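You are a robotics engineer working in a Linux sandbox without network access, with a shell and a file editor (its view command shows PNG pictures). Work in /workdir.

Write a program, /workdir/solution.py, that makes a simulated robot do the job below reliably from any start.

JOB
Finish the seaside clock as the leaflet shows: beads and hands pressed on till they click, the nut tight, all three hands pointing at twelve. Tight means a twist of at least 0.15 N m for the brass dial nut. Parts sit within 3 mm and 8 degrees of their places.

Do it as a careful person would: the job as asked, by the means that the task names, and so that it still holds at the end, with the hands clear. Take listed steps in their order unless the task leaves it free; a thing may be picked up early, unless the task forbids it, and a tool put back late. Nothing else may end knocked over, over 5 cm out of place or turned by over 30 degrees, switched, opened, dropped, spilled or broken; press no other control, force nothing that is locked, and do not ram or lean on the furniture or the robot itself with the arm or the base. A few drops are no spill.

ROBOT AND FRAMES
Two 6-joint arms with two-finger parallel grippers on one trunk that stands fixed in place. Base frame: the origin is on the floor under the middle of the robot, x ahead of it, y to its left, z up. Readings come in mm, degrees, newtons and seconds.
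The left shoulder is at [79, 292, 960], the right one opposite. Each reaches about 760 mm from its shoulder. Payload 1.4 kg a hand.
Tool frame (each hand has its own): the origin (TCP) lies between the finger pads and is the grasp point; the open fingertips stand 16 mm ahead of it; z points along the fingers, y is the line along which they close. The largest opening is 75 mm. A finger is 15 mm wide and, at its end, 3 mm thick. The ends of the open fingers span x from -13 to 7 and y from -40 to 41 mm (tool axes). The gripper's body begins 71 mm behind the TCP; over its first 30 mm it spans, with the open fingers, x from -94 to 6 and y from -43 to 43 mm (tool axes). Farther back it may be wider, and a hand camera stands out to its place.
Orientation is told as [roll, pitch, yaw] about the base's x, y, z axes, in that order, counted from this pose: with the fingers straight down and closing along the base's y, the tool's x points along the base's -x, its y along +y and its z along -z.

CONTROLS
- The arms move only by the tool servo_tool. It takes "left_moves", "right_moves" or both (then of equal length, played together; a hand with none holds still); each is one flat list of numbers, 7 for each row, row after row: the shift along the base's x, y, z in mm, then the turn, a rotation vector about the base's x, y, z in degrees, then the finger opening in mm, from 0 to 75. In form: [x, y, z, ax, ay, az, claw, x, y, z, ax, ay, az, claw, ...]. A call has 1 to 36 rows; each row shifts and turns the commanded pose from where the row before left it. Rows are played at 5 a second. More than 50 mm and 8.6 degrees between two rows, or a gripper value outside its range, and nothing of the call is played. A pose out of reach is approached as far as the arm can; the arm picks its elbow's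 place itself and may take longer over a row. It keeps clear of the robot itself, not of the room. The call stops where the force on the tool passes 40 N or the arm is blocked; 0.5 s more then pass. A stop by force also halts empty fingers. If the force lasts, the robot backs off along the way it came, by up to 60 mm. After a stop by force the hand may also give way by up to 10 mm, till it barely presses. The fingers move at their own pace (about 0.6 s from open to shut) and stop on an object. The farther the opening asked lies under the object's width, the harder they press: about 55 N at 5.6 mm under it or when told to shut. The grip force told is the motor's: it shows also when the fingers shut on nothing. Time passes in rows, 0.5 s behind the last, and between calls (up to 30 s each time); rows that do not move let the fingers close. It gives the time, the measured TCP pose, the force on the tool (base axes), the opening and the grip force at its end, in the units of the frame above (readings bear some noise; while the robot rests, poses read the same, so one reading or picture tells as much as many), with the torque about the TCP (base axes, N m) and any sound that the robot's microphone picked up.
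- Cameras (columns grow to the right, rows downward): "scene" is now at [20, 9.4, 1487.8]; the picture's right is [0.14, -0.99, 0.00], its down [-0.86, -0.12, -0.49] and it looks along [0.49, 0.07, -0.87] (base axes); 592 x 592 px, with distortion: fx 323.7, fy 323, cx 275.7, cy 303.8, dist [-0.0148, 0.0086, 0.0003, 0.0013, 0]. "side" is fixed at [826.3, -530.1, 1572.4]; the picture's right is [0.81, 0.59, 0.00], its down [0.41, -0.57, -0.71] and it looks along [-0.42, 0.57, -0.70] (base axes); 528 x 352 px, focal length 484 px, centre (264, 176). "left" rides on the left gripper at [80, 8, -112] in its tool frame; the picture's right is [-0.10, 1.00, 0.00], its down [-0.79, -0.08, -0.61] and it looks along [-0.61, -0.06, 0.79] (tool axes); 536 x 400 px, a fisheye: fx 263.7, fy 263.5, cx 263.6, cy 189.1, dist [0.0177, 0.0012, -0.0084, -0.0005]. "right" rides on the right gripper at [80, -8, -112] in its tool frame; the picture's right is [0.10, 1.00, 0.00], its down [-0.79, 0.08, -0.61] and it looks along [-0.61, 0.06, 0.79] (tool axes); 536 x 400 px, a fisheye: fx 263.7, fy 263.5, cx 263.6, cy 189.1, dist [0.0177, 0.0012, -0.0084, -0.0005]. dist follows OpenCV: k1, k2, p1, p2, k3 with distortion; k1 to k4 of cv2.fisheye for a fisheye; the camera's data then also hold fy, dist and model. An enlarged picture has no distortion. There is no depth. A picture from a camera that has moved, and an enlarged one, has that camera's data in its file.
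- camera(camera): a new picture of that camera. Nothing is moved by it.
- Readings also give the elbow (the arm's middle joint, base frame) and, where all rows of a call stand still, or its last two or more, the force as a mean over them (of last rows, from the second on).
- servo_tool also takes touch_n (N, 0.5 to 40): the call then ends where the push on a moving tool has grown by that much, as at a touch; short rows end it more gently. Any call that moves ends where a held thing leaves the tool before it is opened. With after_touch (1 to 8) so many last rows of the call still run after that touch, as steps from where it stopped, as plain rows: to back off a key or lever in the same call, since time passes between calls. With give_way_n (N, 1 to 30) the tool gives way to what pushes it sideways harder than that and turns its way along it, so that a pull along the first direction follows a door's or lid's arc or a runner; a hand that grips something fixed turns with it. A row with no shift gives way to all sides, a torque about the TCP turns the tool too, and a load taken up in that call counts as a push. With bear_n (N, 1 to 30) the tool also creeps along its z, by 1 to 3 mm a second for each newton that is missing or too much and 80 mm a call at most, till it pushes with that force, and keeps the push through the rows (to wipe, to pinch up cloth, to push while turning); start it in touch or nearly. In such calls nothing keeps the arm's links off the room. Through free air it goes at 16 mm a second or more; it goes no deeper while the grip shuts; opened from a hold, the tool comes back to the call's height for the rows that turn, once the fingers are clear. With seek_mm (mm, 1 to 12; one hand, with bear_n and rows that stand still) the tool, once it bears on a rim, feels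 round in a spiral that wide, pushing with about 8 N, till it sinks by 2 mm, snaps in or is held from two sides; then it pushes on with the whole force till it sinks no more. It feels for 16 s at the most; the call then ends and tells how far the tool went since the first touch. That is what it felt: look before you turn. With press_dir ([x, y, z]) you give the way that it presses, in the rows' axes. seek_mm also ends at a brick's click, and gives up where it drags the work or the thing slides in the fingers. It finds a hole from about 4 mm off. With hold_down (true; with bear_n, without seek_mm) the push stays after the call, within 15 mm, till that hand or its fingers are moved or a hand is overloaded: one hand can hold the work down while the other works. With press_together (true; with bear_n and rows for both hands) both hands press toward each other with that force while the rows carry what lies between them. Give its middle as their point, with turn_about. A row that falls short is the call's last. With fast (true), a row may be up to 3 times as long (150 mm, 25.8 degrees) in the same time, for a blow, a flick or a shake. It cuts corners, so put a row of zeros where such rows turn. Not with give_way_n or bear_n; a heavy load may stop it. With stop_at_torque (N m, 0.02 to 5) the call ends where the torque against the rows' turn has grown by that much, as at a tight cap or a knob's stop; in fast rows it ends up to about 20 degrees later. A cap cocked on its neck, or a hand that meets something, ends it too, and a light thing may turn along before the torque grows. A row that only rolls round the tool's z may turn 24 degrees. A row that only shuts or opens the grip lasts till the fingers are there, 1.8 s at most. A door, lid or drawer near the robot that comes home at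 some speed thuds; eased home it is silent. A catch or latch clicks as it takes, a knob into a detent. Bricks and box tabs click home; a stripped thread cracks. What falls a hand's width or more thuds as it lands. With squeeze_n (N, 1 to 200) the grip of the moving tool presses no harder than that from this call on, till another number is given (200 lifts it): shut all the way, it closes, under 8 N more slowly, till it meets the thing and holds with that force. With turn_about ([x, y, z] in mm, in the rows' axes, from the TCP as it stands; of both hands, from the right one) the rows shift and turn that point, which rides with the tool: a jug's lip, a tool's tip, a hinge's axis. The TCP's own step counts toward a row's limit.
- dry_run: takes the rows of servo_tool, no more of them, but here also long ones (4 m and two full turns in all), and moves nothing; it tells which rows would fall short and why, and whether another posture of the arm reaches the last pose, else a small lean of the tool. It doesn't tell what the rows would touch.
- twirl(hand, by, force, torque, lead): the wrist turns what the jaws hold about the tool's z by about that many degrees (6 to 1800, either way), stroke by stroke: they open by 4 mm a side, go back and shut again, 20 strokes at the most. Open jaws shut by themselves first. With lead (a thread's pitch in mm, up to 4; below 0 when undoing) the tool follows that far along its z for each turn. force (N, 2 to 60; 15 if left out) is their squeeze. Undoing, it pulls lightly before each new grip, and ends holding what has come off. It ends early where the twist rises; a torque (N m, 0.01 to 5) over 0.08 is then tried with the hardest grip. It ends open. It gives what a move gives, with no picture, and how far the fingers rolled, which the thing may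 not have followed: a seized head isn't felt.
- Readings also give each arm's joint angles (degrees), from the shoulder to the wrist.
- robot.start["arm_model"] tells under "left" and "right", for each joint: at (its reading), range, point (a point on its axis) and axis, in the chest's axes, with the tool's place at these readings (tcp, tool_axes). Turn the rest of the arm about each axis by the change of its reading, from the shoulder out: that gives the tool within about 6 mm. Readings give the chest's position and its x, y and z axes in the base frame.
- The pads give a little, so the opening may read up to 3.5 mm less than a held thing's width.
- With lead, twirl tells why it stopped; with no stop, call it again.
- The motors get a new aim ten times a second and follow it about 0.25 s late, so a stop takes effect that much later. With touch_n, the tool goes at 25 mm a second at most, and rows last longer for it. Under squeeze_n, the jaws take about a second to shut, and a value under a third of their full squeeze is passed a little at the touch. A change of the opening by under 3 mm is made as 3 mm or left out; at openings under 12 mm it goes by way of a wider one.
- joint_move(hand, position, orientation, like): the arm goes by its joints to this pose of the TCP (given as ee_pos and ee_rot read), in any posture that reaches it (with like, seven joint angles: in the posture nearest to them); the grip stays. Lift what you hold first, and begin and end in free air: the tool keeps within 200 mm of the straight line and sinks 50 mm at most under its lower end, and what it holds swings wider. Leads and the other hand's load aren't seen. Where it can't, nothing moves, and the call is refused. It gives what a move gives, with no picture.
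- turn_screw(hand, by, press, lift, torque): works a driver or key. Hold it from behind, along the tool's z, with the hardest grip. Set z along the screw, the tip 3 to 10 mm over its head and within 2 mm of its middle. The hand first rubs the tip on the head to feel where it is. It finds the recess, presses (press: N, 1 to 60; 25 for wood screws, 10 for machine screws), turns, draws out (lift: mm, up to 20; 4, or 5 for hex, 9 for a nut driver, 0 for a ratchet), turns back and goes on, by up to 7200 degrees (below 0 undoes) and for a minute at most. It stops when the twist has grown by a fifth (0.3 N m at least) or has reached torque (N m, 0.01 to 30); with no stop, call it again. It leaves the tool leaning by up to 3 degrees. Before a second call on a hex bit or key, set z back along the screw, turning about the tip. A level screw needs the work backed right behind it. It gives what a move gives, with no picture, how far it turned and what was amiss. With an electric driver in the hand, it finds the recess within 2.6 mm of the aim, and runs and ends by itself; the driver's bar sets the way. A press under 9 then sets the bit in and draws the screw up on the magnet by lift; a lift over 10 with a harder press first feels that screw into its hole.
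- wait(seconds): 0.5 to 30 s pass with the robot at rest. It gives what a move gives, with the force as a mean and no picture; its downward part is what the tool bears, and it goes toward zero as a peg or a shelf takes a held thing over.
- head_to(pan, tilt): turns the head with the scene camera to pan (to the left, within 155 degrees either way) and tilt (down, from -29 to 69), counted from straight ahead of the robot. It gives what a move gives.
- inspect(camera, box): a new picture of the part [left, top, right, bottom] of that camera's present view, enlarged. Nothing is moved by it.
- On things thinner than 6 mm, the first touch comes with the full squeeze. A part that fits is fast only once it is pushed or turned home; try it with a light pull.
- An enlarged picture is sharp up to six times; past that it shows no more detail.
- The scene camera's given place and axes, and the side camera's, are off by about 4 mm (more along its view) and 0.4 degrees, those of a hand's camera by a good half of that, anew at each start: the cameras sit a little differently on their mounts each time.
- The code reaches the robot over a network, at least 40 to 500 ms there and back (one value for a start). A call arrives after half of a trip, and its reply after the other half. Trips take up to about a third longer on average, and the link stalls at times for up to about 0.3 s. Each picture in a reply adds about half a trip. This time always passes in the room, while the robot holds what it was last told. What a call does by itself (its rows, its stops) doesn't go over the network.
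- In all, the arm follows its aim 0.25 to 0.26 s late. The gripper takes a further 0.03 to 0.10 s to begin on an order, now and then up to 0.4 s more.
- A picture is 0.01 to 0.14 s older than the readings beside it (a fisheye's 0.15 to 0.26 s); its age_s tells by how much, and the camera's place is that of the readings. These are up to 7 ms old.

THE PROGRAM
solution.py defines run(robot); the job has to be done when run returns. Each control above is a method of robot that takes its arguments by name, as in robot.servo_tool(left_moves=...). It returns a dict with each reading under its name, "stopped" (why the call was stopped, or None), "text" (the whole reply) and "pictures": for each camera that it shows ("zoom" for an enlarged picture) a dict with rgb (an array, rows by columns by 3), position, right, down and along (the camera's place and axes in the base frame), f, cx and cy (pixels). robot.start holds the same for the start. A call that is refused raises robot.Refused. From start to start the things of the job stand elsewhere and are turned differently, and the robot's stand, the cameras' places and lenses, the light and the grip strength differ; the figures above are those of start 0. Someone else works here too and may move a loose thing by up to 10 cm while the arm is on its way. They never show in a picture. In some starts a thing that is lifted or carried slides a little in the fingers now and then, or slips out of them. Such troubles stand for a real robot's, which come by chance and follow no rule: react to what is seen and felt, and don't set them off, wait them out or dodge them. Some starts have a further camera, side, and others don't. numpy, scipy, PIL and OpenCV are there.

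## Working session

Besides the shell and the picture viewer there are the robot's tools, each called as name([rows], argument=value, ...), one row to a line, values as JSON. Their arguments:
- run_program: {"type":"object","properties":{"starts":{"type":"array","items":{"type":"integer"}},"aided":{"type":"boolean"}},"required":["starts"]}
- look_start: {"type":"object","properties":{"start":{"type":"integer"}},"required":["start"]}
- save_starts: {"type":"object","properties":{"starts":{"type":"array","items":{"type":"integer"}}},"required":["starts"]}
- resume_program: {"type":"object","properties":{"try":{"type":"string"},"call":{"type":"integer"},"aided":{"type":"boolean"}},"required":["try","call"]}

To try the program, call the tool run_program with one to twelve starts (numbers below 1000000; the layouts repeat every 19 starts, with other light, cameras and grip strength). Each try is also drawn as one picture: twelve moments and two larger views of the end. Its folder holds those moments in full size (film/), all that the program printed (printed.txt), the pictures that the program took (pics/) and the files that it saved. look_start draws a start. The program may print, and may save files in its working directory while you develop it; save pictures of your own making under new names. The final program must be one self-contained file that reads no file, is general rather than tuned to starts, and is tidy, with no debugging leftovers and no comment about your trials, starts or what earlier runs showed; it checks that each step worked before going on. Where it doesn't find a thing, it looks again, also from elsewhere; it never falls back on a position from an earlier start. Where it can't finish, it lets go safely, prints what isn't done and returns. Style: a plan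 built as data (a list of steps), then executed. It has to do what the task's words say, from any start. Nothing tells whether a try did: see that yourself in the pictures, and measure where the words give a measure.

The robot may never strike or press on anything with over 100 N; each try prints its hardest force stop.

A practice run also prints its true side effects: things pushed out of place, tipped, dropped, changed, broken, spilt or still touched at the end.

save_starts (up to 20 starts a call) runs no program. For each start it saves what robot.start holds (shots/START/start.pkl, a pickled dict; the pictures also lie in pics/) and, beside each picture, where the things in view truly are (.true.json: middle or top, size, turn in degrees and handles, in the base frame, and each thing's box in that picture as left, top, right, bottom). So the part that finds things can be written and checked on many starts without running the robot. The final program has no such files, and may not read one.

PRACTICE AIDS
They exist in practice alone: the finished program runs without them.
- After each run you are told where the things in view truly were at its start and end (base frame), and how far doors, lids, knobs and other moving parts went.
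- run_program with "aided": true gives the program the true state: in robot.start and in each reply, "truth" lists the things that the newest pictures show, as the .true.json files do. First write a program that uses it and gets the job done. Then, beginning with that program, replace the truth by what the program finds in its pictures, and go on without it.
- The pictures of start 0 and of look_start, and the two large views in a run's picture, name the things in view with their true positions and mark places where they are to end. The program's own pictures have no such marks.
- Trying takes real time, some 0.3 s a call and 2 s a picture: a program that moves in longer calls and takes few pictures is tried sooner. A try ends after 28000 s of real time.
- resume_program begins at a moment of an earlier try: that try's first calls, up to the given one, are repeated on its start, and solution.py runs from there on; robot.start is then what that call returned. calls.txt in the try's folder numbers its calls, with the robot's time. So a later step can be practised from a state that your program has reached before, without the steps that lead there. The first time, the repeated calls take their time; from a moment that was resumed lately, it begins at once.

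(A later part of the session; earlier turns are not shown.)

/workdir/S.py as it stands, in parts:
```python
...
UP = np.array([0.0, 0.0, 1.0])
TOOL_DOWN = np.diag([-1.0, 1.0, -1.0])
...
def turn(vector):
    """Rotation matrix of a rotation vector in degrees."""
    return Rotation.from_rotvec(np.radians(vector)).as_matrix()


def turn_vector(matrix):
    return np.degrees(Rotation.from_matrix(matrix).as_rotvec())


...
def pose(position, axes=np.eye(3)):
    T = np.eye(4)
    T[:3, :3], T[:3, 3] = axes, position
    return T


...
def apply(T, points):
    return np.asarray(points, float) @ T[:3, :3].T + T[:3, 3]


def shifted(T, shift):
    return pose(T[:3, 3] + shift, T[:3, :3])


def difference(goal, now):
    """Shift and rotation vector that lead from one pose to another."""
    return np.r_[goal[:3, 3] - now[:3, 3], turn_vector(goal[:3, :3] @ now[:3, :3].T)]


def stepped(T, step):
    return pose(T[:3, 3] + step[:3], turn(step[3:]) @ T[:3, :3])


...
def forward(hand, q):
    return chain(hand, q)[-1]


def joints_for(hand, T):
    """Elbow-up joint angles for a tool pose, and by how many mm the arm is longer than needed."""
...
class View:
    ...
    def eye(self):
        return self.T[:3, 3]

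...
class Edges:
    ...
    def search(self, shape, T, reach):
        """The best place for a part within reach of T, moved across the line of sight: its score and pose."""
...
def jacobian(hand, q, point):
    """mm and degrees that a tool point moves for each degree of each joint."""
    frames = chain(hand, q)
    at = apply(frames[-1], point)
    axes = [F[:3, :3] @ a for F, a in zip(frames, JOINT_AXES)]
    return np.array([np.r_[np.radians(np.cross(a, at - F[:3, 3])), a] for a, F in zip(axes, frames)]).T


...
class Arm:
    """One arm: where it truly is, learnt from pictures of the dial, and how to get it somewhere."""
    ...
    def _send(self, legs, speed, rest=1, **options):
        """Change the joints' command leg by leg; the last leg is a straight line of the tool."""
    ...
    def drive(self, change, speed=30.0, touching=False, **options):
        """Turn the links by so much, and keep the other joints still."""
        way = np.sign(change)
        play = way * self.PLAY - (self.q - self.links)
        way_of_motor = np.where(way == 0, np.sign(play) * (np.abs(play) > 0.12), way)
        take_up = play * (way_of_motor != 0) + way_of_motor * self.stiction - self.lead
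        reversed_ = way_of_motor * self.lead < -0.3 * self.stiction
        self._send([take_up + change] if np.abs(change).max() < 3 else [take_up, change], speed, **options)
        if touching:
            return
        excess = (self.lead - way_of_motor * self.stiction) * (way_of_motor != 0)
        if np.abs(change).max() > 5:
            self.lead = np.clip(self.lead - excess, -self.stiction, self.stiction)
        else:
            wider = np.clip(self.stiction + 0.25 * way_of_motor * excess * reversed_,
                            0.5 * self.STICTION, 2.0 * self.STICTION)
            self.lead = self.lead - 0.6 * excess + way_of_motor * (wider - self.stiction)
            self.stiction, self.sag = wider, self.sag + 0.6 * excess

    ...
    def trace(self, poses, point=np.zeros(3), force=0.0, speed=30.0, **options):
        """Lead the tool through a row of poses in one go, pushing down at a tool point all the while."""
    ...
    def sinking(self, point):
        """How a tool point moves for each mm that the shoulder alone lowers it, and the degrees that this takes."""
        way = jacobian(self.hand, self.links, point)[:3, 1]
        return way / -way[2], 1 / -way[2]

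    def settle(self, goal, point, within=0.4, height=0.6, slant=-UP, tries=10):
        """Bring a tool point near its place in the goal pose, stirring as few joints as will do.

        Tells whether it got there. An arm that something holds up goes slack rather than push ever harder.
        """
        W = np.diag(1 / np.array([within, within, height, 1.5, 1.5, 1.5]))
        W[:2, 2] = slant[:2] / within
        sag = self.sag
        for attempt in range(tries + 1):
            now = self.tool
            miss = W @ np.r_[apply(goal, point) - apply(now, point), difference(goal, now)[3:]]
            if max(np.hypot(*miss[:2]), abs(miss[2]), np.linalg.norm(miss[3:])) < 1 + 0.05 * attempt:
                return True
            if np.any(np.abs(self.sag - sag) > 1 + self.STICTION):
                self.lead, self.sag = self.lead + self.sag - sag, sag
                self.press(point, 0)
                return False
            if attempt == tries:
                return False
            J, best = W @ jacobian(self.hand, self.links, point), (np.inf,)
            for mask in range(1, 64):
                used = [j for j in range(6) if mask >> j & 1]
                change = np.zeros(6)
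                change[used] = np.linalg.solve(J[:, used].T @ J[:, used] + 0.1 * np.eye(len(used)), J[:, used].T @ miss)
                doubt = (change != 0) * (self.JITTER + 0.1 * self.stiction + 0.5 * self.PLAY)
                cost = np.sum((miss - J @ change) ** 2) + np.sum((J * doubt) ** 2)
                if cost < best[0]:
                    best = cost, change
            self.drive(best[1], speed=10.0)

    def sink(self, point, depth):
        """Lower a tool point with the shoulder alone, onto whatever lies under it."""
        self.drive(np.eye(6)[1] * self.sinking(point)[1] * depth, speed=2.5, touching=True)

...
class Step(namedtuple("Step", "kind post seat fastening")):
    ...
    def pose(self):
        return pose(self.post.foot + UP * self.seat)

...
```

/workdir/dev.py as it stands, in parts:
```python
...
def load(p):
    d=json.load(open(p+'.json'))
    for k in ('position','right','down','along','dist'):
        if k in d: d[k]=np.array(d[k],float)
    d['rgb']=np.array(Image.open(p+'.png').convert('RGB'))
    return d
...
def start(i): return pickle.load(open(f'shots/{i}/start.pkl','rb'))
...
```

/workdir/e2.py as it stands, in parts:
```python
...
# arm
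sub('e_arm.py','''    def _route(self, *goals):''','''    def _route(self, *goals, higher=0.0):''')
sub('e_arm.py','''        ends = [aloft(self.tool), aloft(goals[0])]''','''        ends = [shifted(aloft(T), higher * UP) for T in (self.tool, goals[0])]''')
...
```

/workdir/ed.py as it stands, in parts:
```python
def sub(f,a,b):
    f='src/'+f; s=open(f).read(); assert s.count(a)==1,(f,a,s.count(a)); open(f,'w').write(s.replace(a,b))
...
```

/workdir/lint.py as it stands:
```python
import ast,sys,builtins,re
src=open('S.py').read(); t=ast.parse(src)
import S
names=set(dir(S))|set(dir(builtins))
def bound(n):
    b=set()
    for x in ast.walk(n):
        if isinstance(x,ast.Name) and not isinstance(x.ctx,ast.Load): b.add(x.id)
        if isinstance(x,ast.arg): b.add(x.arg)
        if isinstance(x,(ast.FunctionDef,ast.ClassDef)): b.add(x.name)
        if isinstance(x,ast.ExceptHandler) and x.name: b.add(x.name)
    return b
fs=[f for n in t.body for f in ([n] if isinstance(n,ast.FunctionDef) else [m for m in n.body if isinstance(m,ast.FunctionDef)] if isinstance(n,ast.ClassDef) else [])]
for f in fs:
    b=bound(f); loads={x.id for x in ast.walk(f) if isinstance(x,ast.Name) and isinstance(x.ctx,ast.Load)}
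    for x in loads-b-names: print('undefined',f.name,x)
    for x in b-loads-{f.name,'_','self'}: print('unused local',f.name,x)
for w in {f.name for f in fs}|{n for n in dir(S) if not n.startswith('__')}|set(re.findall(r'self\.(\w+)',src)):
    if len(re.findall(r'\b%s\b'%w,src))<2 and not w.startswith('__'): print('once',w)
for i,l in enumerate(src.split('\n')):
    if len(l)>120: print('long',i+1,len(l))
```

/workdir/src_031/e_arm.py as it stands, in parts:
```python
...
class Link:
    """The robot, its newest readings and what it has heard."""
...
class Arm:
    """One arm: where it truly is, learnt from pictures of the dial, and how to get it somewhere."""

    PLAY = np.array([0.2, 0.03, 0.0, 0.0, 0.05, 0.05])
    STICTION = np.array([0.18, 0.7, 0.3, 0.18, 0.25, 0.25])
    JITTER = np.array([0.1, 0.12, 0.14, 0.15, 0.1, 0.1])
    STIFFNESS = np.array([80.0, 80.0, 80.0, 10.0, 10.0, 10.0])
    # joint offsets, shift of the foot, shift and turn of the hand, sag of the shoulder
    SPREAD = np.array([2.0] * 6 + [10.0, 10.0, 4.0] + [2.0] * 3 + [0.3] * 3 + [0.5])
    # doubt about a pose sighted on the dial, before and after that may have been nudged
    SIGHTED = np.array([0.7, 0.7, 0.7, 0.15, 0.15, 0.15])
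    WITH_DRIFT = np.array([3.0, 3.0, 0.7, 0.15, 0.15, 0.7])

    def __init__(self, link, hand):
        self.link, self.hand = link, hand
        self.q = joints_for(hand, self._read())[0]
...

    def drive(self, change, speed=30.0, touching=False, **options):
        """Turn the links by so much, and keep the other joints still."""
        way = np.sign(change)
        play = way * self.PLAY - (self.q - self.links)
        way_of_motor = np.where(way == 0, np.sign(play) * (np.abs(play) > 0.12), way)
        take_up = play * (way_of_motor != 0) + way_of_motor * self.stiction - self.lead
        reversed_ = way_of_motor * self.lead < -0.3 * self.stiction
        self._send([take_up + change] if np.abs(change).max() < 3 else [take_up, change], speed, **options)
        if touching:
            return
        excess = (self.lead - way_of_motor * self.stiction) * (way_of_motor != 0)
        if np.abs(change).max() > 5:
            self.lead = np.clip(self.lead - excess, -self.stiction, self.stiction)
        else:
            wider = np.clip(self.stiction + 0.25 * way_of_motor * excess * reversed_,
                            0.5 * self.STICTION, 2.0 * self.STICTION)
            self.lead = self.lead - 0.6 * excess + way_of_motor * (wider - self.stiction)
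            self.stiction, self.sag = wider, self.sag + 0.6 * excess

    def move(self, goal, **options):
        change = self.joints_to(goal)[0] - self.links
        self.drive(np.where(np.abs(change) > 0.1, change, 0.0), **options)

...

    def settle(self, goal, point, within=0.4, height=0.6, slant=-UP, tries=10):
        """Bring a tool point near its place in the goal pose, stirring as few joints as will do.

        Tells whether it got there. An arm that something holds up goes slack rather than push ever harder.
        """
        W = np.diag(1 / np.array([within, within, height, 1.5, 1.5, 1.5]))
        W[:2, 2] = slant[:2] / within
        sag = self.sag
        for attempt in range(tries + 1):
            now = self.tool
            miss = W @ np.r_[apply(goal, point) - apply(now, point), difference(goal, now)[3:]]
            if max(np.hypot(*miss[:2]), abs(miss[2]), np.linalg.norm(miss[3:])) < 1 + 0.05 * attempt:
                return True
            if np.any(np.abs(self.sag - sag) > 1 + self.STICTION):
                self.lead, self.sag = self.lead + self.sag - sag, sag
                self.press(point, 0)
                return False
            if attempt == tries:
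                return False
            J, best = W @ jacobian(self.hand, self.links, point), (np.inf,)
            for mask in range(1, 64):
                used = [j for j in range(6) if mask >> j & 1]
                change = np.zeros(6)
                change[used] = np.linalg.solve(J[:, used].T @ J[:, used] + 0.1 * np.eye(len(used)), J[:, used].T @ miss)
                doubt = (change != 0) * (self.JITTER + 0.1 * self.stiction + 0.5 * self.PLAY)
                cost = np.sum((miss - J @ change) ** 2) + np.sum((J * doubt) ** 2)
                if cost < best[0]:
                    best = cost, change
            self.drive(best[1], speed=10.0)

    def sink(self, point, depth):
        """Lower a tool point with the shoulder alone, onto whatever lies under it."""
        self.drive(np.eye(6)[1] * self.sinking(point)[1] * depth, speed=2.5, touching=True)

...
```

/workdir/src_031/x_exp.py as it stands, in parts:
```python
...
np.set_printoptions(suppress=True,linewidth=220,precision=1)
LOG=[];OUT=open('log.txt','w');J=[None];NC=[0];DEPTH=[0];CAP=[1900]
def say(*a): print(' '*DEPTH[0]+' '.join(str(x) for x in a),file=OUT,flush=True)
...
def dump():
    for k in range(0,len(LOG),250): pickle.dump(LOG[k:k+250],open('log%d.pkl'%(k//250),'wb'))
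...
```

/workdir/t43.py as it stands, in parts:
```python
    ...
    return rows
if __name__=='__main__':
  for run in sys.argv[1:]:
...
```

run_program(starts=[157])

```text
start 157: the program ran to its end; ended at 170 s after 121 calls; force stops 0; side effects: none; picture: runs/036_start157/film.png
truly, at the start (base frame, mm): white dial collar middle [451.0, 222.0, 761.0], turned -90.0 degrees; red flower bead middle [488.0, -369.0, 757.0], turned -2.0 degrees; pink flower bead middle [366.0, -223.0, 746.0], turned 100.0 degrees; white flower bead middle [619.0, -250.0, 757.0], turned -5.0 degrees; yellow flower bead middle [464.0, -436.0, 746.0], turned 108.0 degrees; white flower bead middle [504.0, -247.0, 757.0], turned -90.0 degrees; pink flower bead middle [527.0, -341.0, 757.0], turned 167.0 degrees; yellow flower bead middle [547.0, -180.0, 757.0], turned 35.0 degrees; pink flower bead middle [491.0, -327.0, 757.0], turned 26.0 degrees; white flower bead middle [419.0, -352.0, 757.0], turned -123.0 degrees; yellow flower bead middle [439.0, -247.0, 757.0], turned -90.0 degrees; white flower bead middle [598.0, -420.0, 746.0], turned 96.0 degrees; pink flower bead middle [508.0, -211.0, 757.0], turned 11.0 degrees; brass dial nut middle [388.0, 51.0, 755.0], turned 173.0 degrees; hour hand middle [565.0, 246.0, 762.0], turned -90.0 degrees; minute hand middle [575.0, 181.0, 762.0], turned -90.0 degrees
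truly, at the end (base frame, mm): white dial collar middle [451.0, 222.0, 761.0], turned -90.0 degrees; red flower bead middle [488.0, -369.0, 757.0], turned -2.0 degrees; pink flower bead middle [366.0, -223.0, 746.0], turned 100.0 degrees; white flower bead middle [619.0, -250.0, 757.0], turned -5.0 degrees; yellow flower bead middle [464.0, -436.0, 746.0], turned 108.0 degrees; white flower bead middle [504.0, -247.0, 757.0], turned -90.0 degrees; pink flower bead middle [527.0, -341.0, 757.0], turned 167.0 degrees; yellow flower bead middle [547.0, -180.0, 757.0], turned 35.0 degrees; pink flower bead middle [491.0, -327.0, 757.0], turned 26.0 degrees; white flower bead middle [419.0, -352.0, 757.0], turned -123.0 degrees; yellow flower bead middle [439.0, -247.0, 757.0], turned -90.0 degrees; white flower bead middle [598.0, -420.0, 746.0], turned 96.0 degrees; pink flower bead middle [508.0, -211.0, 757.0], turned 11.0 degrees; brass dial nut middle [388.0, 51.0, 755.0], turned 173.0 degrees; hour hand middle [565.0, 246.0, 762.0], turned -90.0 degrees; minute hand middle [575.0, 181.0, 762.0], turned -90.0 degrees
```

```bash
cd /workdir && cat > t47.py <<'E'
import pickle,numpy as np,sys
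from S import *
np.set_printoptions(suppress=True,linewidth=200,precision=2,floatmode='fixed',sign=' ')
R=pickle.load(open('runs/%s/noise.pkl'%sys.argv[1],'rb'))
jq=lambda j:np.array([j[0],j[1],j[3],j[4],90-j[5],-j[6]])
tag=np.array([r[0] for r in R]); Q=np.array([jq(r[2]) for r in R]); C=np.array([joints_for('right',r[3])[0] for r in R])
dC=np.diff(C,axis=0,prepend=C[:1]); dQ=np.diff(Q,axis=0,prepend=Q[:1])
for k in sorted(set(tag)-{-1}):
    m=np.flatnonzero(tag==k)[2:]; E=[];S=[];B=[]
    for j in range(6):
        A=np.c_[np.ones(len(m)),np.sign(dC[m,j])]; y=(C-Q)[m,j]; x=np.linalg.lstsq(A,y,rcond=None)[0]
        E.append(A@x-y);S.append(x[1]);B.append(x[0])
    E=np.array(E).T; X=np.array([jacobian('right',Q[i],np.zeros(3))@e for i,e in zip(m,E)])
    print(k,'stic',np.array(S),'bias',np.array(B),'\n  sd',E.std(0),'cart',X.std(0),'\n  sd of diff/1.41',np.diff(E,axis=0).std(0)/1.414,np.diff(X,axis=0).std(0)/1.414)
    if len(sys.argv)>2 and k==int(sys.argv[2]):
        for i,e,x in zip(m,E,X): print(difference(R[i][3],R[i-1][3]),x)
E
python3 t47.py 036_start157 0
```

```text
0 stic [ 0.24  0.80  0.28  0.27  0.34  0.22] bias [ 0.04 -0.09 -0.21  0.13  0.04 -0.01] 
  sd [ 0.14  0.29  0.61  0.37  0.17  0.19] cart [ 1.05  1.19  2.63  0.12  0.33  0.15] 
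  sd of diff/1.41 [ 0.10  0.22  0.41  0.28  0.13  0.14] [ 0.84  0.81  2.30  0.12  0.37  0.12]
[10.42 12.39 -7.24  1.35 -0.16  0.68] [-0.57 -1.04  2.62 -0.17 -0.11 -0.04]
[-1.50 -9.37 26.88 -0.47 -2.14 -2.24] [-1.26 -0.29  0.43  0.11  0.41 -0.26]
[ -9.26   6.14 -36.96   0.53   6.19  -0.62] [-0.26  0.78  5.08 -0.07 -0.65  0.11]
[ -0.77 -11.47   5.33  -1.63  -1.47  -0.76] [-1.28  1.13  4.78  0.00 -0.52 -0.12]
[-1.29 -6.14 27.56  1.28 -2.40 -1.35] [-0.93  0.36  1.35  0.19  0.35 -0.08]
[  0.65   6.51 -25.42  -1.03   2.24   1.19] [ 1.53  0.80  2.66 -0.12 -0.23  0.20]
[-12.20  11.87   7.40   1.56   1.09   0.60] [-1.02  0.94 -1.55  0.12  0.36  0.02]
[ 9.06 12.67 -4.48  1.32 -0.32  0.75] [-0.95  3.52  0.25 -0.16  0.11  0.20]
[ -2.31 -11.93  11.51  -1.52  -2.06  -0.80] [ 0.08  1.82 -0.11  0.02  0.08 -0.06]
[13.16 -9.22 -4.95  0.06 -1.59  0.43] [ 0.17  0.69  4.36 -0.06 -0.23 -0.24]
[  0.97 -12.25 -15.14  -1.07   2.05  -0.88] [-0.03 -0.96 -0.57 -0.08  0.23 -0.22]
[-11.27  11.66   9.46   0.38   0.23   2.25] [ 1.11 -1.09  0.63 -0.04 -0.08 -0.22]
[-1.41  6.37  7.96 -1.53 -1.68  1.24] [ 1.25  0.35  3.97 -0.13 -0.42 -0.13]
[-3.27  4.27 26.99 -0.74 -2.15 -0.64] [ 0.34  0.90  1.49  0.15 -0.09  0.28]
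[  2.68   8.48 -24.87   0.36   1.93   1.88] [ 0.27 -0.80  1.04  0.10 -0.41  0.30]
[ 10.76 -11.71  -2.93  -0.07  -0.65  -2.37] [-1.22 -0.57 -4.19  0.07  0.51  0.11]
[ -0.84 -11.33 -14.25   0.10   2.73  -2.27] [-0.71  0.58 -1.76 -0.01  0.16 -0.02]
[-11.32   4.27   5.21  -1.58   0.81   1.00] [-0.86  1.23 -0.56  0.16 -0.03  0.15]
[ 6.38  9.44 31.65  0.82 -4.60  0.64] [-0.78  0.03 -0.98  0.20  0.11  0.05]
[  2.36 -10.47 -24.21  -1.11   1.95  -0.56] [ 0.49 -0.47  2.65 -0.06 -0.55  0.18]
[-0.82  4.08 32.32 -1.55 -3.46  0.95] [-2.14  0.00 -5.65  0.08  0.78  0.13]
[ -7.17  11.07 -29.82   1.71   4.99   0.79] [-1.11 -0.83 -4.39 -0.01  0.08 -0.08]
[  0.02  -3.32 -24.20   0.72   1.90   0.72] [-1.54 -2.21 -1.77 -0.06 -0.05 -0.08]
[-2.53 -4.72 26.08  1.29 -1.80 -1.28] [-2.30 -0.44 -5.09  0.00  0.51 -0.12]
[ 5.63 12.45 33.45  0.74 -4.71  0.93] [ 0.81 -1.21  1.15 -0.32 -0.46  0.12]
[ -5.15  -9.86 -26.37  -1.19   3.80  -0.50] [ 0.76 -2.06  1.04 -0.16 -0.20  0.13]
[-3.17  7.68  5.83 -0.26 -0.65 -0.25] [ 1.15 -1.73  0.92 -0.04 -0.25  0.02]
[  2.72  -7.60 -10.21   0.44   1.23   0.24] [ 0.51 -0.08  1.55 -0.03 -0.14 -0.04]
[ -0.55   7.13 -31.95  -0.07   3.64  -0.28] [ 0.81 -1.89 -1.43 -0.10  0.15 -0.19]
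[10.02 -5.08 31.36  1.10 -4.89 -0.96] [ 0.20 -0.33 -2.84  0.08  0.28 -0.01]
[ 1.21 11.67 -9.59  0.50  1.29  2.32] [ 0.40 -0.90 -1.21  0.10  0.04  0.00]
[-4.05 11.10 12.69  1.26 -1.42  0.52] [ 0.80  0.66 -0.24  0.07 -0.09  0.16]
[ 5.33 -5.52 31.49 -0.32 -5.15  0.68] [ 2.01 -0.11  2.83  0.07 -0.50  0.17]
[ 3.59  5.93 -9.00 -1.30  0.95  1.08] [ 0.04  0.24 -2.46  0.06  0.25  0.02]
[  2.26 -11.51 -30.13  -0.11   3.23  -2.15] [ 1.61 -0.57 -2.73 -0.10  0.20  0.01]
[ -7.99 -12.84 -34.27  -0.16   5.40  -2.43] [ 1.57  0.17  1.52 -0.01 -0.13 -0.18]
[  0.63  11.21 -12.21   1.69   2.12   0.69] [ 0.00  1.94 -2.58  0.23  0.28 -0.02]
[11.93 -5.69 35.77 -0.06 -6.23  0.78] [ 0.14  1.82 -0.41 -0.16  0.29 -0.23]
1 stic [ 0.14  0.61  0.15  0.04  0.14 -0.01] bias [-0.07 -0.06 -0.08  0.02  0.11 -0.20] 
  sd [ 0.09  0.20  0.38  0.23  0.12  0.15] cart [ 0.90  0.78  1.19  0.11  0.22  0.14] 
  sd of diff/1.41 [ 0.07  0.18  0.36  0.20  0.11  0.15] [ 0.86  0.67  1.17  0.10  0.21  0.14]
2 stic [ 0.25  0.78  0.36  0.16  0.32  0.20] bias [-0.13 -0.05 -0.18  0.06  0.17  0.12] 
  sd [ 0.16  0.40  0.81  0.46  0.17  0.19] cart [ 1.51  1.24  2.41  0.11  0.27  0.13] 
  sd of diff/1.41 [ 0.10  0.23  0.39  0.29  0.15  0.13] [ 0.85  0.74  2.29  0.11  0.30  0.12]
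```

```bash
cd /workdir && cat > t48.py <<'E'
import numpy as np,sys,re
src=open('S.py').read()
def variant(*pairs):
    s=src
    for a,b in pairs:
        assert s.count(a)==1,a
        s=s.replace(a,b)
    g={'__name__':'x'}; exec(s,g); return g
import S
from S import *
class Sim:
    def __init__(s,q,rng):
        s.rng=rng; s.q=np.array(q,float); s.links=s.q.copy(); s.C=forward('right',s.q); s.n=0
        s.st=np.array([.22,.75,.3,.2,.3,.22])*rng.uniform(.6,1.4,6); s.noise(); s.read()
        s.lenses={'right':type('L',(),{'T':np.eye(4)})}
    def noise(s): return s.rng.normal(0,1,6)*[.25,.25,.25,.05,.05,.05]
    def read(s):
        T=stepped(forward('right',s.q),s.noise())
        s.readings={'right_ee_pos':T[:3,3],'right_ee_rot':Rotation.from_matrix(T[:3,:3]@TOOL_DOWN).as_euler('xyz',degrees=True),'right_grip_width':70,'stopped':None}
        return s.readings
    def call(s,c,right_moves,**k):
        s.n+=1; s.C=stepped(s.C,s.noise())
        for row in np.reshape(right_moves,(-1,7)):
            s.C=stepped(s.C,row[:6])
            G=pose(np.round(s.C[:3,3]),turn(np.round(turn_vector(s.C[:3,:3]@TOOL_DOWN)*2)/2)@TOOL_DOWN)
            c=joints_for('right',G)[0]; s.q=np.clip(s.q,c-s.st,c+s.st); s.links=np.clip(s.links,s.q-Arm.PLAY,s.q+Arm.PLAY)
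        return s.read()
def test(name,g,N=150):
    out=[]
    for base in ([10,25,110,50,5,0],[15,48,70,50,10,20],[22,62,50,46,25,50]):
        rng=np.random.default_rng(0); r=[]
        for n in range(N):
            sim=Sim(np.array(base)+[10,-10,10,5,0,0],rng); a=g['Arm'](sim,'right'); goal=forward('right',np.array(base,float)); p=np.array([0,0,10.])
            a.trace([shifted(goal,30*UP),shifted(goal,12*UP)]); n0=sim.n; held=0; sl=a.sinking(p)[0]
            sag=a.sag; ok=a.settle(goal,p,within=1,height=1,slant=sl,tries=4); held+=(not ok and a.sag is sag)
            sag=a.sag; ok=a.settle(goal,p,within=.35,height=1.2,slant=sl); held+=(not ok and a.sag is sag); n1=sim.n
            a.sink(p,6.5); d=apply(forward('right',sim.links),p)-apply(goal,p); d=d+sl*d[2]
            r.append((n1-n0,ok,held,np.hypot(*d[:2])))
        r=np.array(r,float); out.append('n%.1f ok%.2f held%.2f med%.2f <1:%.2f'%(*r.mean(0)[:3],np.median(r[:,3]),np.mean(r[:,3]<1)))
    print('%-8s'%name,' | '.join(out),flush=True)
STILL=[("        self._send([take_up + change] if","        before = self.q\n        self._send([take_up + change] if"),
 ("        excess = (self.lead - way_of_motor * self.stiction) * (way_of_motor != 0)\n","        way_of_motor = np.where((way_of_motor == 0) & (np.abs(self.q - before) > 0.25), np.sign(self.q - before), way_of_motor)\n        excess = (self.lead - way_of_motor * self.stiction) * (way_of_motor != 0)\n")]
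GR=[("        sag = self.sag\n","        sag = self.sag\n        grain = np.linalg.inv(jacobian(self.hand, self.links, np.zeros(3))) * [.4,.4,.4,.15,.15,.15]\n")]
HELD=[("> 1 + self.STICTION)","> np.clip(5 * np.linalg.norm(grain, axis=1), 1, 2.5) + self.STICTION)")]
COR=[("(self.JITTER + 0.1 * self.stiction + 0.5 * self.PLAY)","(0.03 + 0.1 * self.stiction + 0.5 * self.PLAY)"),("+ np.sum((J * doubt) ** 2)","+ np.sum((J * doubt) ** 2) + np.sum((J[:, used] @ grain[used]) ** 2)")]
if __name__=='__main__':
    test('now',variant())
    test('held',variant(*GR,*HELD))
    test('still',variant(*GR,*HELD,*STILL))
    test('cor',variant(*GR,*HELD,*STILL,*COR))
E
time python3 t48.py
```

```text
now      n4.9 ok0.91 held0.00 med0.80 <1:0.65 | n6.5 ok0.85 held0.00 med0.81 <1:0.60 | n7.7 ok0.75 held0.10 med0.85 <1:0.57
held     n4.9 ok0.91 held0.00 med0.80 <1:0.65 | n6.5 ok0.85 held0.00 med0.81 <1:0.60 | n7.7 ok0.78 held0.00 med0.98 <1:0.54
still    n4.7 ok0.98 held0.00 med0.77 <1:0.66 | n6.6 ok0.88 held0.00 med0.80 <1:0.61 | n7.1 ok0.87 held0.00 med0.74 <1:0.67
cor      n3.6 ok0.98 held0.00 med0.61 <1:0.75 | n5.1 ok0.96 held0.00 med0.80 <1:0.65 | n7.3 ok0.84 held0.00 med0.72 <1:0.70
real	0m37.577s
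user	0m37.527s
sys	0m0.048s
```

```bash
cd /workdir && cat > t49.py <<'E'
import glob,re,sys,numpy as np
for f in sorted(glob.glob('runs/%s_start*/log.txt'%sys.argv[1])):
    t=open(f).read(); n=[];ok=[];rounds=[]
    for blk in re.split(r'THREAD call \d+\n',t)[1:]:
        blk=re.split(r'\n(?! )',blk)[0]
        s=re.findall(r'settle (\w+) (\d+)',blk)
        if len(s)>=2: n.append(int(s[0][1])+int(s[1][1])); ok.append(s[1][0]=='True'); rounds.append(len(s)//2)
    st=int(re.search(r'start(\d+)',f)[1])
    print(st,st%19,len(n),'n%.1f ok%.2f first%.2f rounds%.1f'%(np.mean(n),np.mean(ok),np.mean(np.array(rounds)==1),np.mean(rounds)),'held',t.count('HELD UP'),'troubles',t.count('TROUBLE'),re.findall('END.*',t))
E
python3 t49.py 031
cat > t50.py <<'E'
from t48 import *
B=[*GR,*HELD,*STILL]
def gain(g): return [("self.lead - 0.6 * excess","self.lead - %s * excess"%g),("self.sag + 0.6 * excess","self.sag + %s * excess"%g)]
V=[('cor',B+COR),('cor.4',B+COR+gain(.4)),('cor.8',B+COR+gain(.8)),('jit.5',B+[("(self.JITTER + 0.1","(0.5*self.JITTER + 0.1")]),
('cor th.15',B+COR+[("> 0.25), np.sign","> 0.15), np.sign")]),
('nowide',B+COR+[("+ 0.25 * way_of_motor","+ 0.08 * way_of_motor")]),
('jit.25',B+[("(self.JITTER + 0.1","(0.25*self.JITTER + 0.1")]),
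('now',[])]
for n,v in V[int(sys.argv[1])::2]: test(n,variant(*v),400)
E
(OMP_NUM_THREADS=1 python3 t50.py 0 > o1.txt & OMP_NUM_THREADS=1 python3 t50.py 1 > o2.txt; wait); cat o1.txt o2.txt
```

```text
134 1 18 n8.7 ok0.72 first0.89 rounds1.6 held 4 troubles 1 ['END call 1208 cpu 88']
135 2 17 n8.2 ok0.82 first0.65 rounds1.5 held 0 troubles 0 ['END call 1250 cpu 113']
136 3 17 n7.2 ok1.00 first0.94 rounds1.1 held 0 troubles 0 ['END call 1220 cpu 133']
137 4 19 n7.4 ok0.79 first0.74 rounds2.3 held 19 troubles 2 ['END call 1564 cpu 109']
138 5 18 n9.1 ok0.67 first0.83 rounds1.2 held 3 troubles 1 ['END call 1321 cpu 89']
140 7 21 n10.2 ok0.67 first0.62 rounds2.3 held 11 troubles 4 ['END call 1793 cpu 119']
144 11 19 n7.7 ok0.68 first0.58 rounds2.5 held 23 troubles 2 ['END call 1574 cpu 111']
147 14 18 n9.8 ok0.61 first0.83 rounds1.7 held 0 troubles 1 ['END call 1378 cpu 94']
148 15 19 n7.5 ok0.79 first0.79 rounds2.3 held 21 troubles 2 ['END call 1499 cpu 105']
149 16 18 n7.3 ok0.94 first0.78 rounds1.7 held 10 troubles 1 ['END call 1269 cpu 99']
155 3 17 n7.1 ok0.82 first0.53 rounds2.9 held 12 troubles 4 ['END call 1901 cpu 181']
157 5 14 n8.9 ok0.64 first0.79 rounds1.9 held 7 troubles 9 ['END call 1201 cpu 73']
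cor      n3.7 ok0.98 held0.00 med0.60 <1:0.77 | n4.9 ok0.97 held0.00 med0.74 <1:0.68 | n7.2 ok0.85 held0.00 med0.70 <1:0.69
cor.8    n3.9 ok0.97 held0.00 med0.65 <1:0.78 | n5.3 ok0.94 held0.00 med0.72 <1:0.67 | n7.1 ok0.82 held0.01 med0.73 <1:0.68
cor th.15 n3.8 ok0.98 held0.00 med0.65 <1:0.75 | n5.2 ok0.94 held0.00 med0.71 <1:0.68 | n7.3 ok0.83 held0.00 med0.73 <1:0.71
jit.25   n3.9 ok0.98 held0.00 med0.67 <1:0.71 | n5.9 ok0.95 held0.00 med0.70 <1:0.69 | n7.1 ok0.86 held0.00 med0.68 <1:0.69
cor.4    n3.8 ok0.97 held0.00 med0.61 <1:0.79 | n5.0 ok0.95 held0.00 med0.69 <1:0.70 | n7.0 ok0.84 held0.00 med0.71 <1:0.70
jit.5    n4.1 ok0.97 held0.00 med0.68 <1:0.73 | n6.0 ok0.94 held0.00 med0.72 <1:0.66 | n7.4 ok0.88 held0.00 med0.75 <1:0.71
nowide   n3.6 ok0.97 held0.00 med0.59 <1:0.81 | n5.3 ok0.94 held0.00 med0.63 <1:0.72 | n6.8 ok0.85 held0.00 med0.72 <1:0.70
now      n5.2 ok0.89 held0.00 med0.79 <1:0.66 | n6.3 ok0.88 held0.01 med0.75 <1:0.66 | n7.7 ok0.73 held0.09 med0.90 <1:0.55
```

```bash
cd /workdir && python3 - <<'E'
s=open('src/e_arm.py').read()
a=s.index('    def drive('); b=s.index('    def move('); c=s.index('    def settle('); d=s.index('    def sink(self')
open('old_arm.py','w').write('class OldArm(Arm):\n    JITTER = np.array([0.1, 0.12, 0.14, 0.15, 0.1, 0.1])\n'+s[a:b]+s[c:d])
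E
cat > e1.py <<'E'
from ed import *
f='e_arm.py'
sub(f,"    JITTER = np.array([0.1, 0.12, 0.14, 0.15, 0.1, 0.1])\n","")
sub(f,"    # joint offsets, shift of","    # how finely a commanded pose is followed, in mm and degrees\n    GRAIN = np.array([0.4, 0.4, 0.4, 0.15, 0.15, 0.15])\n    # joint offsets, shift of")
sub(f,"        way = np.sign(change)\n","        way, before = np.sign(change), self.q\n")
sub(f,"        excess = (self.lead - way_of_motor","        stirred = (way_of_motor == 0) & (np.abs(self.q - before) > 0.25)\n        way_of_motor = np.where(stirred, np.sign(self.q - before), way_of_motor)\n        excess = (self.lead - way_of_motor")
sub(f,"+ 0.25 * way_of_motor * excess","+ 0.12 * way_of_motor * excess")
sub(f,"        sag = self.sag\n","        sag, jitter = self.sag, np.linalg.pinv(jacobian(self.hand, self.links, np.zeros(3))) * self.GRAIN\n")
sub(f,"> 1 + self.STICTION)","> self.STICTION + np.clip(5 * np.linalg.norm(jitter, axis=1), 1, 2.5))")
sub(f,"""                doubt = (change != 0) * (self.JITTER + 0.1 * self.stiction + 0.5 * self.PLAY)
                cost = np.sum((miss - J @ change) ** 2) + np.sum((J * doubt) ** 2)
""","""                cost = np.sum((miss - J @ change) ** 2) + np.sum((J[:, used] @ doubt[used]) ** 2)
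""")
sub(f,"""            for mask in range(1, 64):
""","""            doubt = np.c_[jitter, np.diag(0.03 + 0.1 * self.stiction + 0.5 * self.PLAY)]
            for mask in range(1, 64):
""")
E
PYTHONPATH=. python3 e1.py
cat > exp_ab.py <<'E'
def _run(robot):
    CAP[0]=9999; link=Link(robot); rng=np.random.default_rng(int(abs(robot.start['left_ee_pos'][0])*10)); R=[]
    arm=Arm(link,'right'); p=np.array([0,0,10.]); ST={Arm:arm.stiction,OldArm:arm.stiction}
    for b,base in enumerate(([-5,12,100,50,5,0],[-5,30,70,50,10,20],[-5,40,52,46,25,50])):
        arm.drive(np.array(base,float)-arm.links)
        for n in range(24):
            arm.__class__=(Arm,OldArm)[n%2]; arm.stiction=ST[arm.__class__]
            goal=forward('right',np.array(base,float)+rng.normal(0,[3,1,1,2,3,5]))
            arm.trace([shifted(goal,[-20,0,40]),shifted(goal,12*UP)]); n0=NC[0]; sl=arm.sinking(p)[0]; held=0
            sag=arm.sag; ok=arm.settle(goal,p,within=1,height=1,slant=sl,tries=4); held+=(not ok and arm.sag is sag)
            sag=arm.sag; ok=arm.settle(goal,p,within=.35,height=1.2,slant=sl); held+=(not ok and arm.sag is sag); n1=NC[0]
            arm.sink(p,6.5); d=apply(arm.tool,p)-apply(goal,p); d=d+sl*d[2]
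            R.append((b,n%2,n1-n0,ok,held,np.hypot(*d[:2]))); ST[arm.__class__]=arm.stiction
    pickle.dump(R,open('ab.pkl','wb'))
E
cat exp_run.py old_arm.py exp_ab.py > exp2.py; sh build.sh exp2.py && echo ok; python3 lint.py
```

```text
ok
once run
```

run_program(starts=[157,140,147])

```text
start 157: the program ran to its end; ended at 728 s after 570 calls; force stops 0; side effects: none; picture: runs/037_start157/film.png
truly, at the start (base frame, mm): white dial collar middle [451.0, 222.0, 761.0], turned -90.0 degrees; red flower bead middle [488.0, -369.0, 757.0], turned -2.0 degrees; pink flower bead middle [366.0, -223.0, 746.0], turned 100.0 degrees; white flower bead middle [619.0, -250.0, 757.0], turned -5.0 degrees; yellow flower bead middle [464.0, -436.0, 746.0], turned 108.0 degrees; white flower bead middle [504.0, -247.0, 757.0], turned -90.0 degrees; pink flower bead middle [527.0, -341.0, 757.0], turned 167.0 degrees; yellow flower bead middle [547.0, -180.0, 757.0], turned 35.0 degrees; pink flower bead middle [491.0, -327.0, 757.0], turned 26.0 degrees; white flower bead middle [419.0, -352.0, 757.0], turned -123.0 degrees; yellow flower bead middle [439.0, -247.0, 757.0], turned -90.0 degrees; white flower bead middle [598.0, -420.0, 746.0], turned 96.0 degrees; pink flower bead middle [508.0, -211.0, 757.0], turned 11.0 degrees; brass dial nut middle [388.0, 51.0, 755.0], turned 173.0 degrees; hour hand middle [565.0, 246.0, 762.0], turned -90.0 degrees; minute hand middle [575.0, 181.0, 762.0], turned -90.0 degrees
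truly, at the end (base frame, mm): white dial collar middle [451.0, 222.0, 761.0], turned -90.0 degrees; red flower bead middle [488.0, -369.0, 757.0], turned -2.0 degrees; pink flower bead middle [366.0, -223.0, 746.0], turned 100.0 degrees; white flower bead middle [619.0, -250.0, 757.0], turned -5.0 degrees; yellow flower bead middle [464.0, -436.0, 746.0], turned 108.0 degrees; white flower bead middle [504.0, -247.0, 757.0], turned -90.0 degrees; pink flower bead middle [527.0, -341.0, 757.0], turned 167.0 degrees; yellow flower bead middle [547.0, -180.0, 757.0], turned 35.0 degrees; pink flower bead middle [491.0, -327.0, 757.0], turned 26.0 degrees; white flower bead middle [419.0, -352.0, 757.0], turned -123.0 degrees; yellow flower bead middle [439.0, -247.0, 757.0], turned -90.0 degrees; white flower bead middle [598.0, -420.0, 746.0], turned 96.0 degrees; pink flower bead middle [508.0, -211.0, 757.0], turned 11.0 degrees; brass dial nut middle [388.0, 51.0, 755.0], turned 173.0 degrees; hour hand middle [565.0, 246.0, 762.0], turned -90.0 degrees; minute hand middle [575.0, 181.0, 762.0], turned -90.0 degrees

start 140: the program ran to its end; ended at 1122 s after 645 calls; force stops 0; side effects: none; picture: runs/037_start140/film.png
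truly, at the start (base frame, mm): white dial collar middle [414.0, 177.0, 761.0], turned -99.0 degrees; red flower bead middle [362.0, -474.0, 746.0], turned 136.0 degrees; pink flower bead middle [315.0, -232.0, 757.0], turned -24.0 degrees; white flower bead middle [524.0, -307.0, 757.0], turned -118.0 degrees; yellow flower bead middle [267.0, -415.0, 757.0], turned -164.0 degrees; white flower bead middle [420.0, -308.0, 757.0], turned 139.0 degrees; pink flower bead middle [495.0, -391.0, 757.0], turned 125.0 degrees; yellow flower bead middle [491.0, -277.0, 757.0], turned -7.0 degrees; pink flower bead middle [388.0, -349.0, 757.0], turned -99.0 degrees; white flower bead middle [319.0, -400.0, 757.0], turned 2.0 degrees; yellow flower bead middle [281.0, -300.0, 757.0], turned -99.0 degrees; white flower bead middle [427.0, -438.0, 757.0], turned 23.0 degrees; pink flower bead middle [395.0, -268.0, 757.0], turned 77.0 degrees; brass dial nut middle [396.0, 130.0, 755.0], turned -125.0 degrees; hour hand middle [530.0, 184.0, 762.0], turned -99.0 degrees; minute hand middle [530.0, 118.0, 762.0], turned -99.0 degrees
truly, at the end (base frame, mm): white dial collar middle [414.0, 177.0, 761.0], turned -99.0 degrees; red flower bead middle [362.0, -474.0, 746.0], turned 136.0 degrees; pink flower bead middle [315.0, -232.0, 757.0], turned -24.0 degrees; white flower bead middle [524.0, -307.0, 757.0], turned -118.0 degrees; yellow flower bead middle [267.0, -415.0, 757.0], turned -164.0 degrees; white flower bead middle [420.0, -308.0, 757.0], turned 139.0 degrees; pink flower bead middle [495.0, -391.0, 757.0], turned 125.0 degrees; yellow flower bead middle [491.0, -277.0, 757.0], turned -7.0 degrees; pink flower bead middle [388.0, -349.0, 757.0], turned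 -99.0 degrees; white flower bead middle [319.0, -400.0, 757.0], turned 2.0 degrees; yellow flower bead middle [281.0, -300.0, 757.0], turned -99.0 degrees; white flower bead middle [427.0, -438.0, 757.0], turned 23.0 degrees; pink flower bead middle [395.0, -268.0, 757.0], turned 77.0 degrees; brass dial nut middle [396.0, 130.0, 755.0], turned -125.0 degrees; hour hand middle [530.0, 184.0, 762.0], turned -99.0 degrees; minute hand middle [530.0, 118.0, 762.0], turned -99.0 degrees

start 147: the program ran to its end; ended at 775 s after 623 calls; force stops 0; side effects: none; picture: runs/037_start147/film.png
truly, at the start (base frame, mm): white dial collar middle [384.0, 335.0, 761.0], turned -96.0 degrees; red flower bead middle [390.0, -294.0, 746.0], turned 0.0 degrees; pink flower bead middle [329.0, -37.0, 757.0], turned -142.0 degrees; white flower bead middle [432.0, -140.0, 757.0], turned -23.0 degrees; yellow flower bead middle [277.0, -265.0, 757.0], turned 152.0 degrees; white flower bead middle [379.0, -157.0, 757.0], turned -33.0 degrees; pink flower bead middle [504.0, -215.0, 757.0], turned -154.0 degrees; yellow flower bead middle [528.0, -83.0, 757.0], turned -103.0 degrees; pink flower bead middle [398.0, -210.0, 757.0], turned -2.0 degrees; white flower bead middle [305.0, -207.0, 757.0], turned -179.0 degrees; yellow flower bead middle [296.0, -124.0, 757.0], turned -84.0 degrees; white flower bead middle [494.0, -333.0, 746.0], turned 69.0 degrees; pink flower bead middle [411.0, -75.0, 757.0], turned -62.0 degrees; brass dial nut middle [403.0, 267.0, 755.0], turned 49.0 degrees; hour hand middle [500.0, 347.0, 762.0], turned -96.0 degrees; minute hand middle [504.0, 282.0, 762.0], turned -96.0 degrees
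truly, at the end (base frame, mm): white dial collar middle [384.0, 335.0, 761.0], turned -96.0 degrees; red flower bead middle [390.0, -294.0, 746.0], turned 0.0 degrees; pink flower bead middle [329.0, -37.0, 757.0], turned -142.0 degrees; white flower bead middle [432.0, -140.0, 757.0], turned -23.0 degrees; yellow flower bead middle [277.0, -265.0, 757.0], turned 152.0 degrees; white flower bead middle [379.0, -157.0, 757.0], turned -33.0 degrees; pink flower bead middle [504.0, -215.0, 757.0], turned -154.0 degrees; yellow flower bead middle [528.0, -83.0, 757.0], turned -103.0 degrees; pink flower bead middle [398.0, -210.0, 757.0], turned -2.0 degrees; white flower bead middle [305.0, -207.0, 757.0], turned -179.0 degrees; yellow flower bead middle [296.0, -124.0, 757.0], turned -84.0 degrees; white flower bead middle [494.0, -333.0, 746.0], turned 69.0 degrees; pink flower bead middle [411.0, -75.0, 757.0], turned -62.0 degrees; brass dial nut middle [403.0, 267.0, 755.0], turned 49.0 degrees; hour hand middle [500.0, 347.0, 762.0], turned -96.0 degrees; minute hand middle [504.0, 282.0, 762.0], turned -96.0 degrees
```

```bash
cd /workdir && python3 - <<'E'
import pickle,glob,numpy as np
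R=np.array(sum([pickle.load(open(f,'rb')) for f in glob.glob('runs/037*/ab.pkl')],[]),float)
for b in range(3):
  for v in range(2):
    r=R[(R[:,0]==b)&(R[:,1]==v)]; print(b,'new old'.split()[v],'n%.1f ok%.2f held%.2f med%.2f <1:%.2f'%(*r.mean(0)[2:5],np.median(r[:,5]),np.mean(r[:,5]<1)))
E
grep -B6 -A3 "HELD UP" runs/031_start148/log.txt | cut -c1-150 | head -70
```

```text
0 new n4.2 ok1.00 held0.00 med0.62 <1:0.69
0 old n5.8 ok0.92 held0.00 med0.68 <1:0.72
1 new n5.3 ok0.97 held0.00 med0.59 <1:0.72
1 old n6.8 ok0.89 held0.06 med0.71 <1:0.61
2 new n8.7 ok0.75 held0.00 med0.73 <1:0.78
2 old n8.0 ok0.81 held0.14 med1.27 <1:0.39
  refit 142 0.67 [-0. -0. -0. -0. -0.  0.] tool [ 6.7 -0.2 18.4] w 17.0
 load True [-1.6 -1.4  2.9] 
 press 0 [-1.2 -1.1  3.4] [0.03, -0.07, 0.43]
  refit 143 0.68 [ 0.   0.   0.   0.  -0.1  0. ] tool [ 6.7 -0.2 18.4] w 17.0
 load True [-1.2 -1.1  3.4] 
  press 0 [-2.6 -2.1  7.6] [1.36, 1.01, -0.45]
 settle False 5 [-3.7 -2.5  0.1] HELD UP
 sight 144 True [-0.6 -0.5 -0.6 -0.1  0.1 -0. ] 
  press 0 [-2.4 -1.7  7.1] [-0.42, -0.19, -0.21]
 settle False 4 [-3.5 -2.1 -0.4] HELD UP
 press 3.0 [-3.8 -2.5  3.8] [-0.79, -0.4, 3.7]
 sight 145 True [ 0.6  0.2  0.9  0.1 -0.1 -0.1] 
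  refit 146 0.54 [-0.  -0.  -0.1 -0.3  0.5  0. ] tool [ 7.9 -0.3 16.4] w 17.0
 load True [-3.1 -2.3  4.6] 
 press 0 [-2.7 -2.1  5.1] [1.59, 1.02, 0.21]
  refit 147 0.54 [-0.  0. -0. -0.  0.  0.] tool [ 7.9 -0.3 16.4] w 17.0
 load True [-2.7 -2.1  5. ] 
  press 0 [-2.7 -2.1  5.9] [-0.73, -0.65, -0.72]
 settle False 5 [-3.8 -2.5 -1.6] HELD UP
 sight 148 True [-0.4 -0.4 -0.7 -0.1  0.1  0.1] 
  press 0 [-3.1 -2.5  5.4] [0.38, 0.58, -0.71]
 settle False 7 [-4.2 -2.8 -2.1] HELD UP
 press 3.0 [-3.2 -2.6  3.8] [1.25, 0.82, 3.6]
 sight 149 True [ 0.1  0.2  0.6  0.1 -0.1 -0.1] 
  refit 150 0.54 [-0.   0.  -0.   0.   0.1  0. ] tool [ 7.9 -0.3 16.3] w 17.0
 load True [-3.1 -2.4  4.4] 
 press 0 [-3.  -2.4  5. ] [0.85, 0.41, 0.66]
  refit 151 0.54 [-0.  0.  0.  0. -0.  0.] tool [ 7.9 -0.3 16.3] w 17.0
 load True [-3.  -2.3  5. ] 
  press 0 [-2.6 -2.3  5.7] [-0.2, 0.01, -0.42]
 settle False 4 [-4.5 -3.1 -1.8] HELD UP
 sight 152 True [ 0.1 -0.1 -0.5 -0.   0.  -0.1] 
  press 0 [-2.4 -1.9  4.9] [1.31, 0.57, -0.18]
 settle False 5 [-4.3 -2.7 -2.6] HELD UP
 press 3.0 [-2.7 -2.1  3.9] [1.15, 0.66, 4.16]
 sight 153 True [ 0.1  0.1  0.5  0.1 -0.1  0. ] 
  refit 154 0.53 [-0.  0. -0.  0.  0.  0.] tool [ 7.9 -0.3 16.4] w 17.0
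--
 press 0 [-2.3 -1.8  4.9] [1.51, 0.65, 0.44]
  refit 155 0.52 [ 0. -0.  0. -0.  0.  0.] tool [ 7.9 -0.3 16.4] w 17.0
 load True [-2.3 -1.8  4.9] 
 settle False 4 [-2.3 -1.6 -1.2] sag 0.2
 sight 156 True [-0.5 -0.7 -0.8 -0.1  0.1 -0. ] 
  press 0 [-2.3 -1.7  6.9] [1.73, 0.88, -0.75]
 settle False 6 [-2.6 -1.7 -0.6] HELD UP
 press 3.0 [-3.  -2.3  4. ] [-0.51, -0.14, 3.69]
 sight 157 True [ 0.2  0.2  0.5  0.  -0.1 -0.1] 
  refit 158 0.52 [-0.   0.   0.   0.   0.1  0. ] tool [ 8.  -0.3 16.2] w 17.0
 load True [-2.8 -2.1  4.5] 
 press 0 [-2.5 -2.   4.9] [0.16, 0.25, 0.49]
  refit 159 0.50 [ 0.  0.  0.  0. -0.  0.] tool [ 8.  -0.3 16.2] w 17.0
 load True [-2.5 -2.   4.9] 
  press 0 [-1.7 -0.8  8.1] [-1.44, -0.62, -0.58]
 settle False 4 [-2.3 -2.   0.6] HELD UP
 sight 160 True [-0.1 -0.3 -0.4  0.   0.1  0. ] 
  press 0 [-0.7 -0.2  8.8] [-3.09, -1.54, -0.23]
 settle False 4 [-1.4 -1.4  1.3] HELD UP
 press 3.0 [0.6 0.5 7.9] [-0.58, -0.45, 3.3]
 sight 161 True [ 0.3 -0.1  0.5 -0.  -0.1 -0.1] 
  refit 162 0.46 [-0.   0.   0.1  0.2 -0.1  0. ] tool [ 8.  -0.3 16. ] w 17.0
--
 press 0 [ 0.5 -0.2  9.4] [2.28, 0.84, 2.12]
  refit 175 0.43 [-0.  0.  0.  0.  0.  0.] tool [ 8.  -0.2 16. ] w 17.0
 load True [ 0.4 -0.1  9.4] 
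 settle False 4 [-2.6 -1.8 -1.4] sag 0.6
 sight 176 True [-1.  -0.7 -1.4 -0.1  0.2 -0.1] 
  press 0 [-2.8 -2.6  4.9] [-0.11, -0.2, -0.08]
 settle False 7 [-4.  -3.  -2.6] HELD UP
 press 3.0 [-3.1 -2.6  3.6] [0.98, 0.15, 5.36]
 sight 177 True [ 0.5  0.4  0.8  0.1 -0.1  0. ] 
```

```bash
cd /workdir && sed -i 's/CAP=\[1900\]/CAP=[2600]/' src/x_exp.py && sh build.sh && python3 lint.py && rm -rf src_038 && cp -r src src_038 && tail -5 solution.py && df -h . | tail -1
```

```text
once run
_run=run
def run(robot):
  try: _run(robot)
  except Exception: say(traceback.format_exc()); print('CRASH',traceback.format_exc()[-200:])
  finally: say('END call',NC[0],'cpu %.0f'%time.process_time()); dump()
/dev/vda        252G   12G   70G  14% /
```

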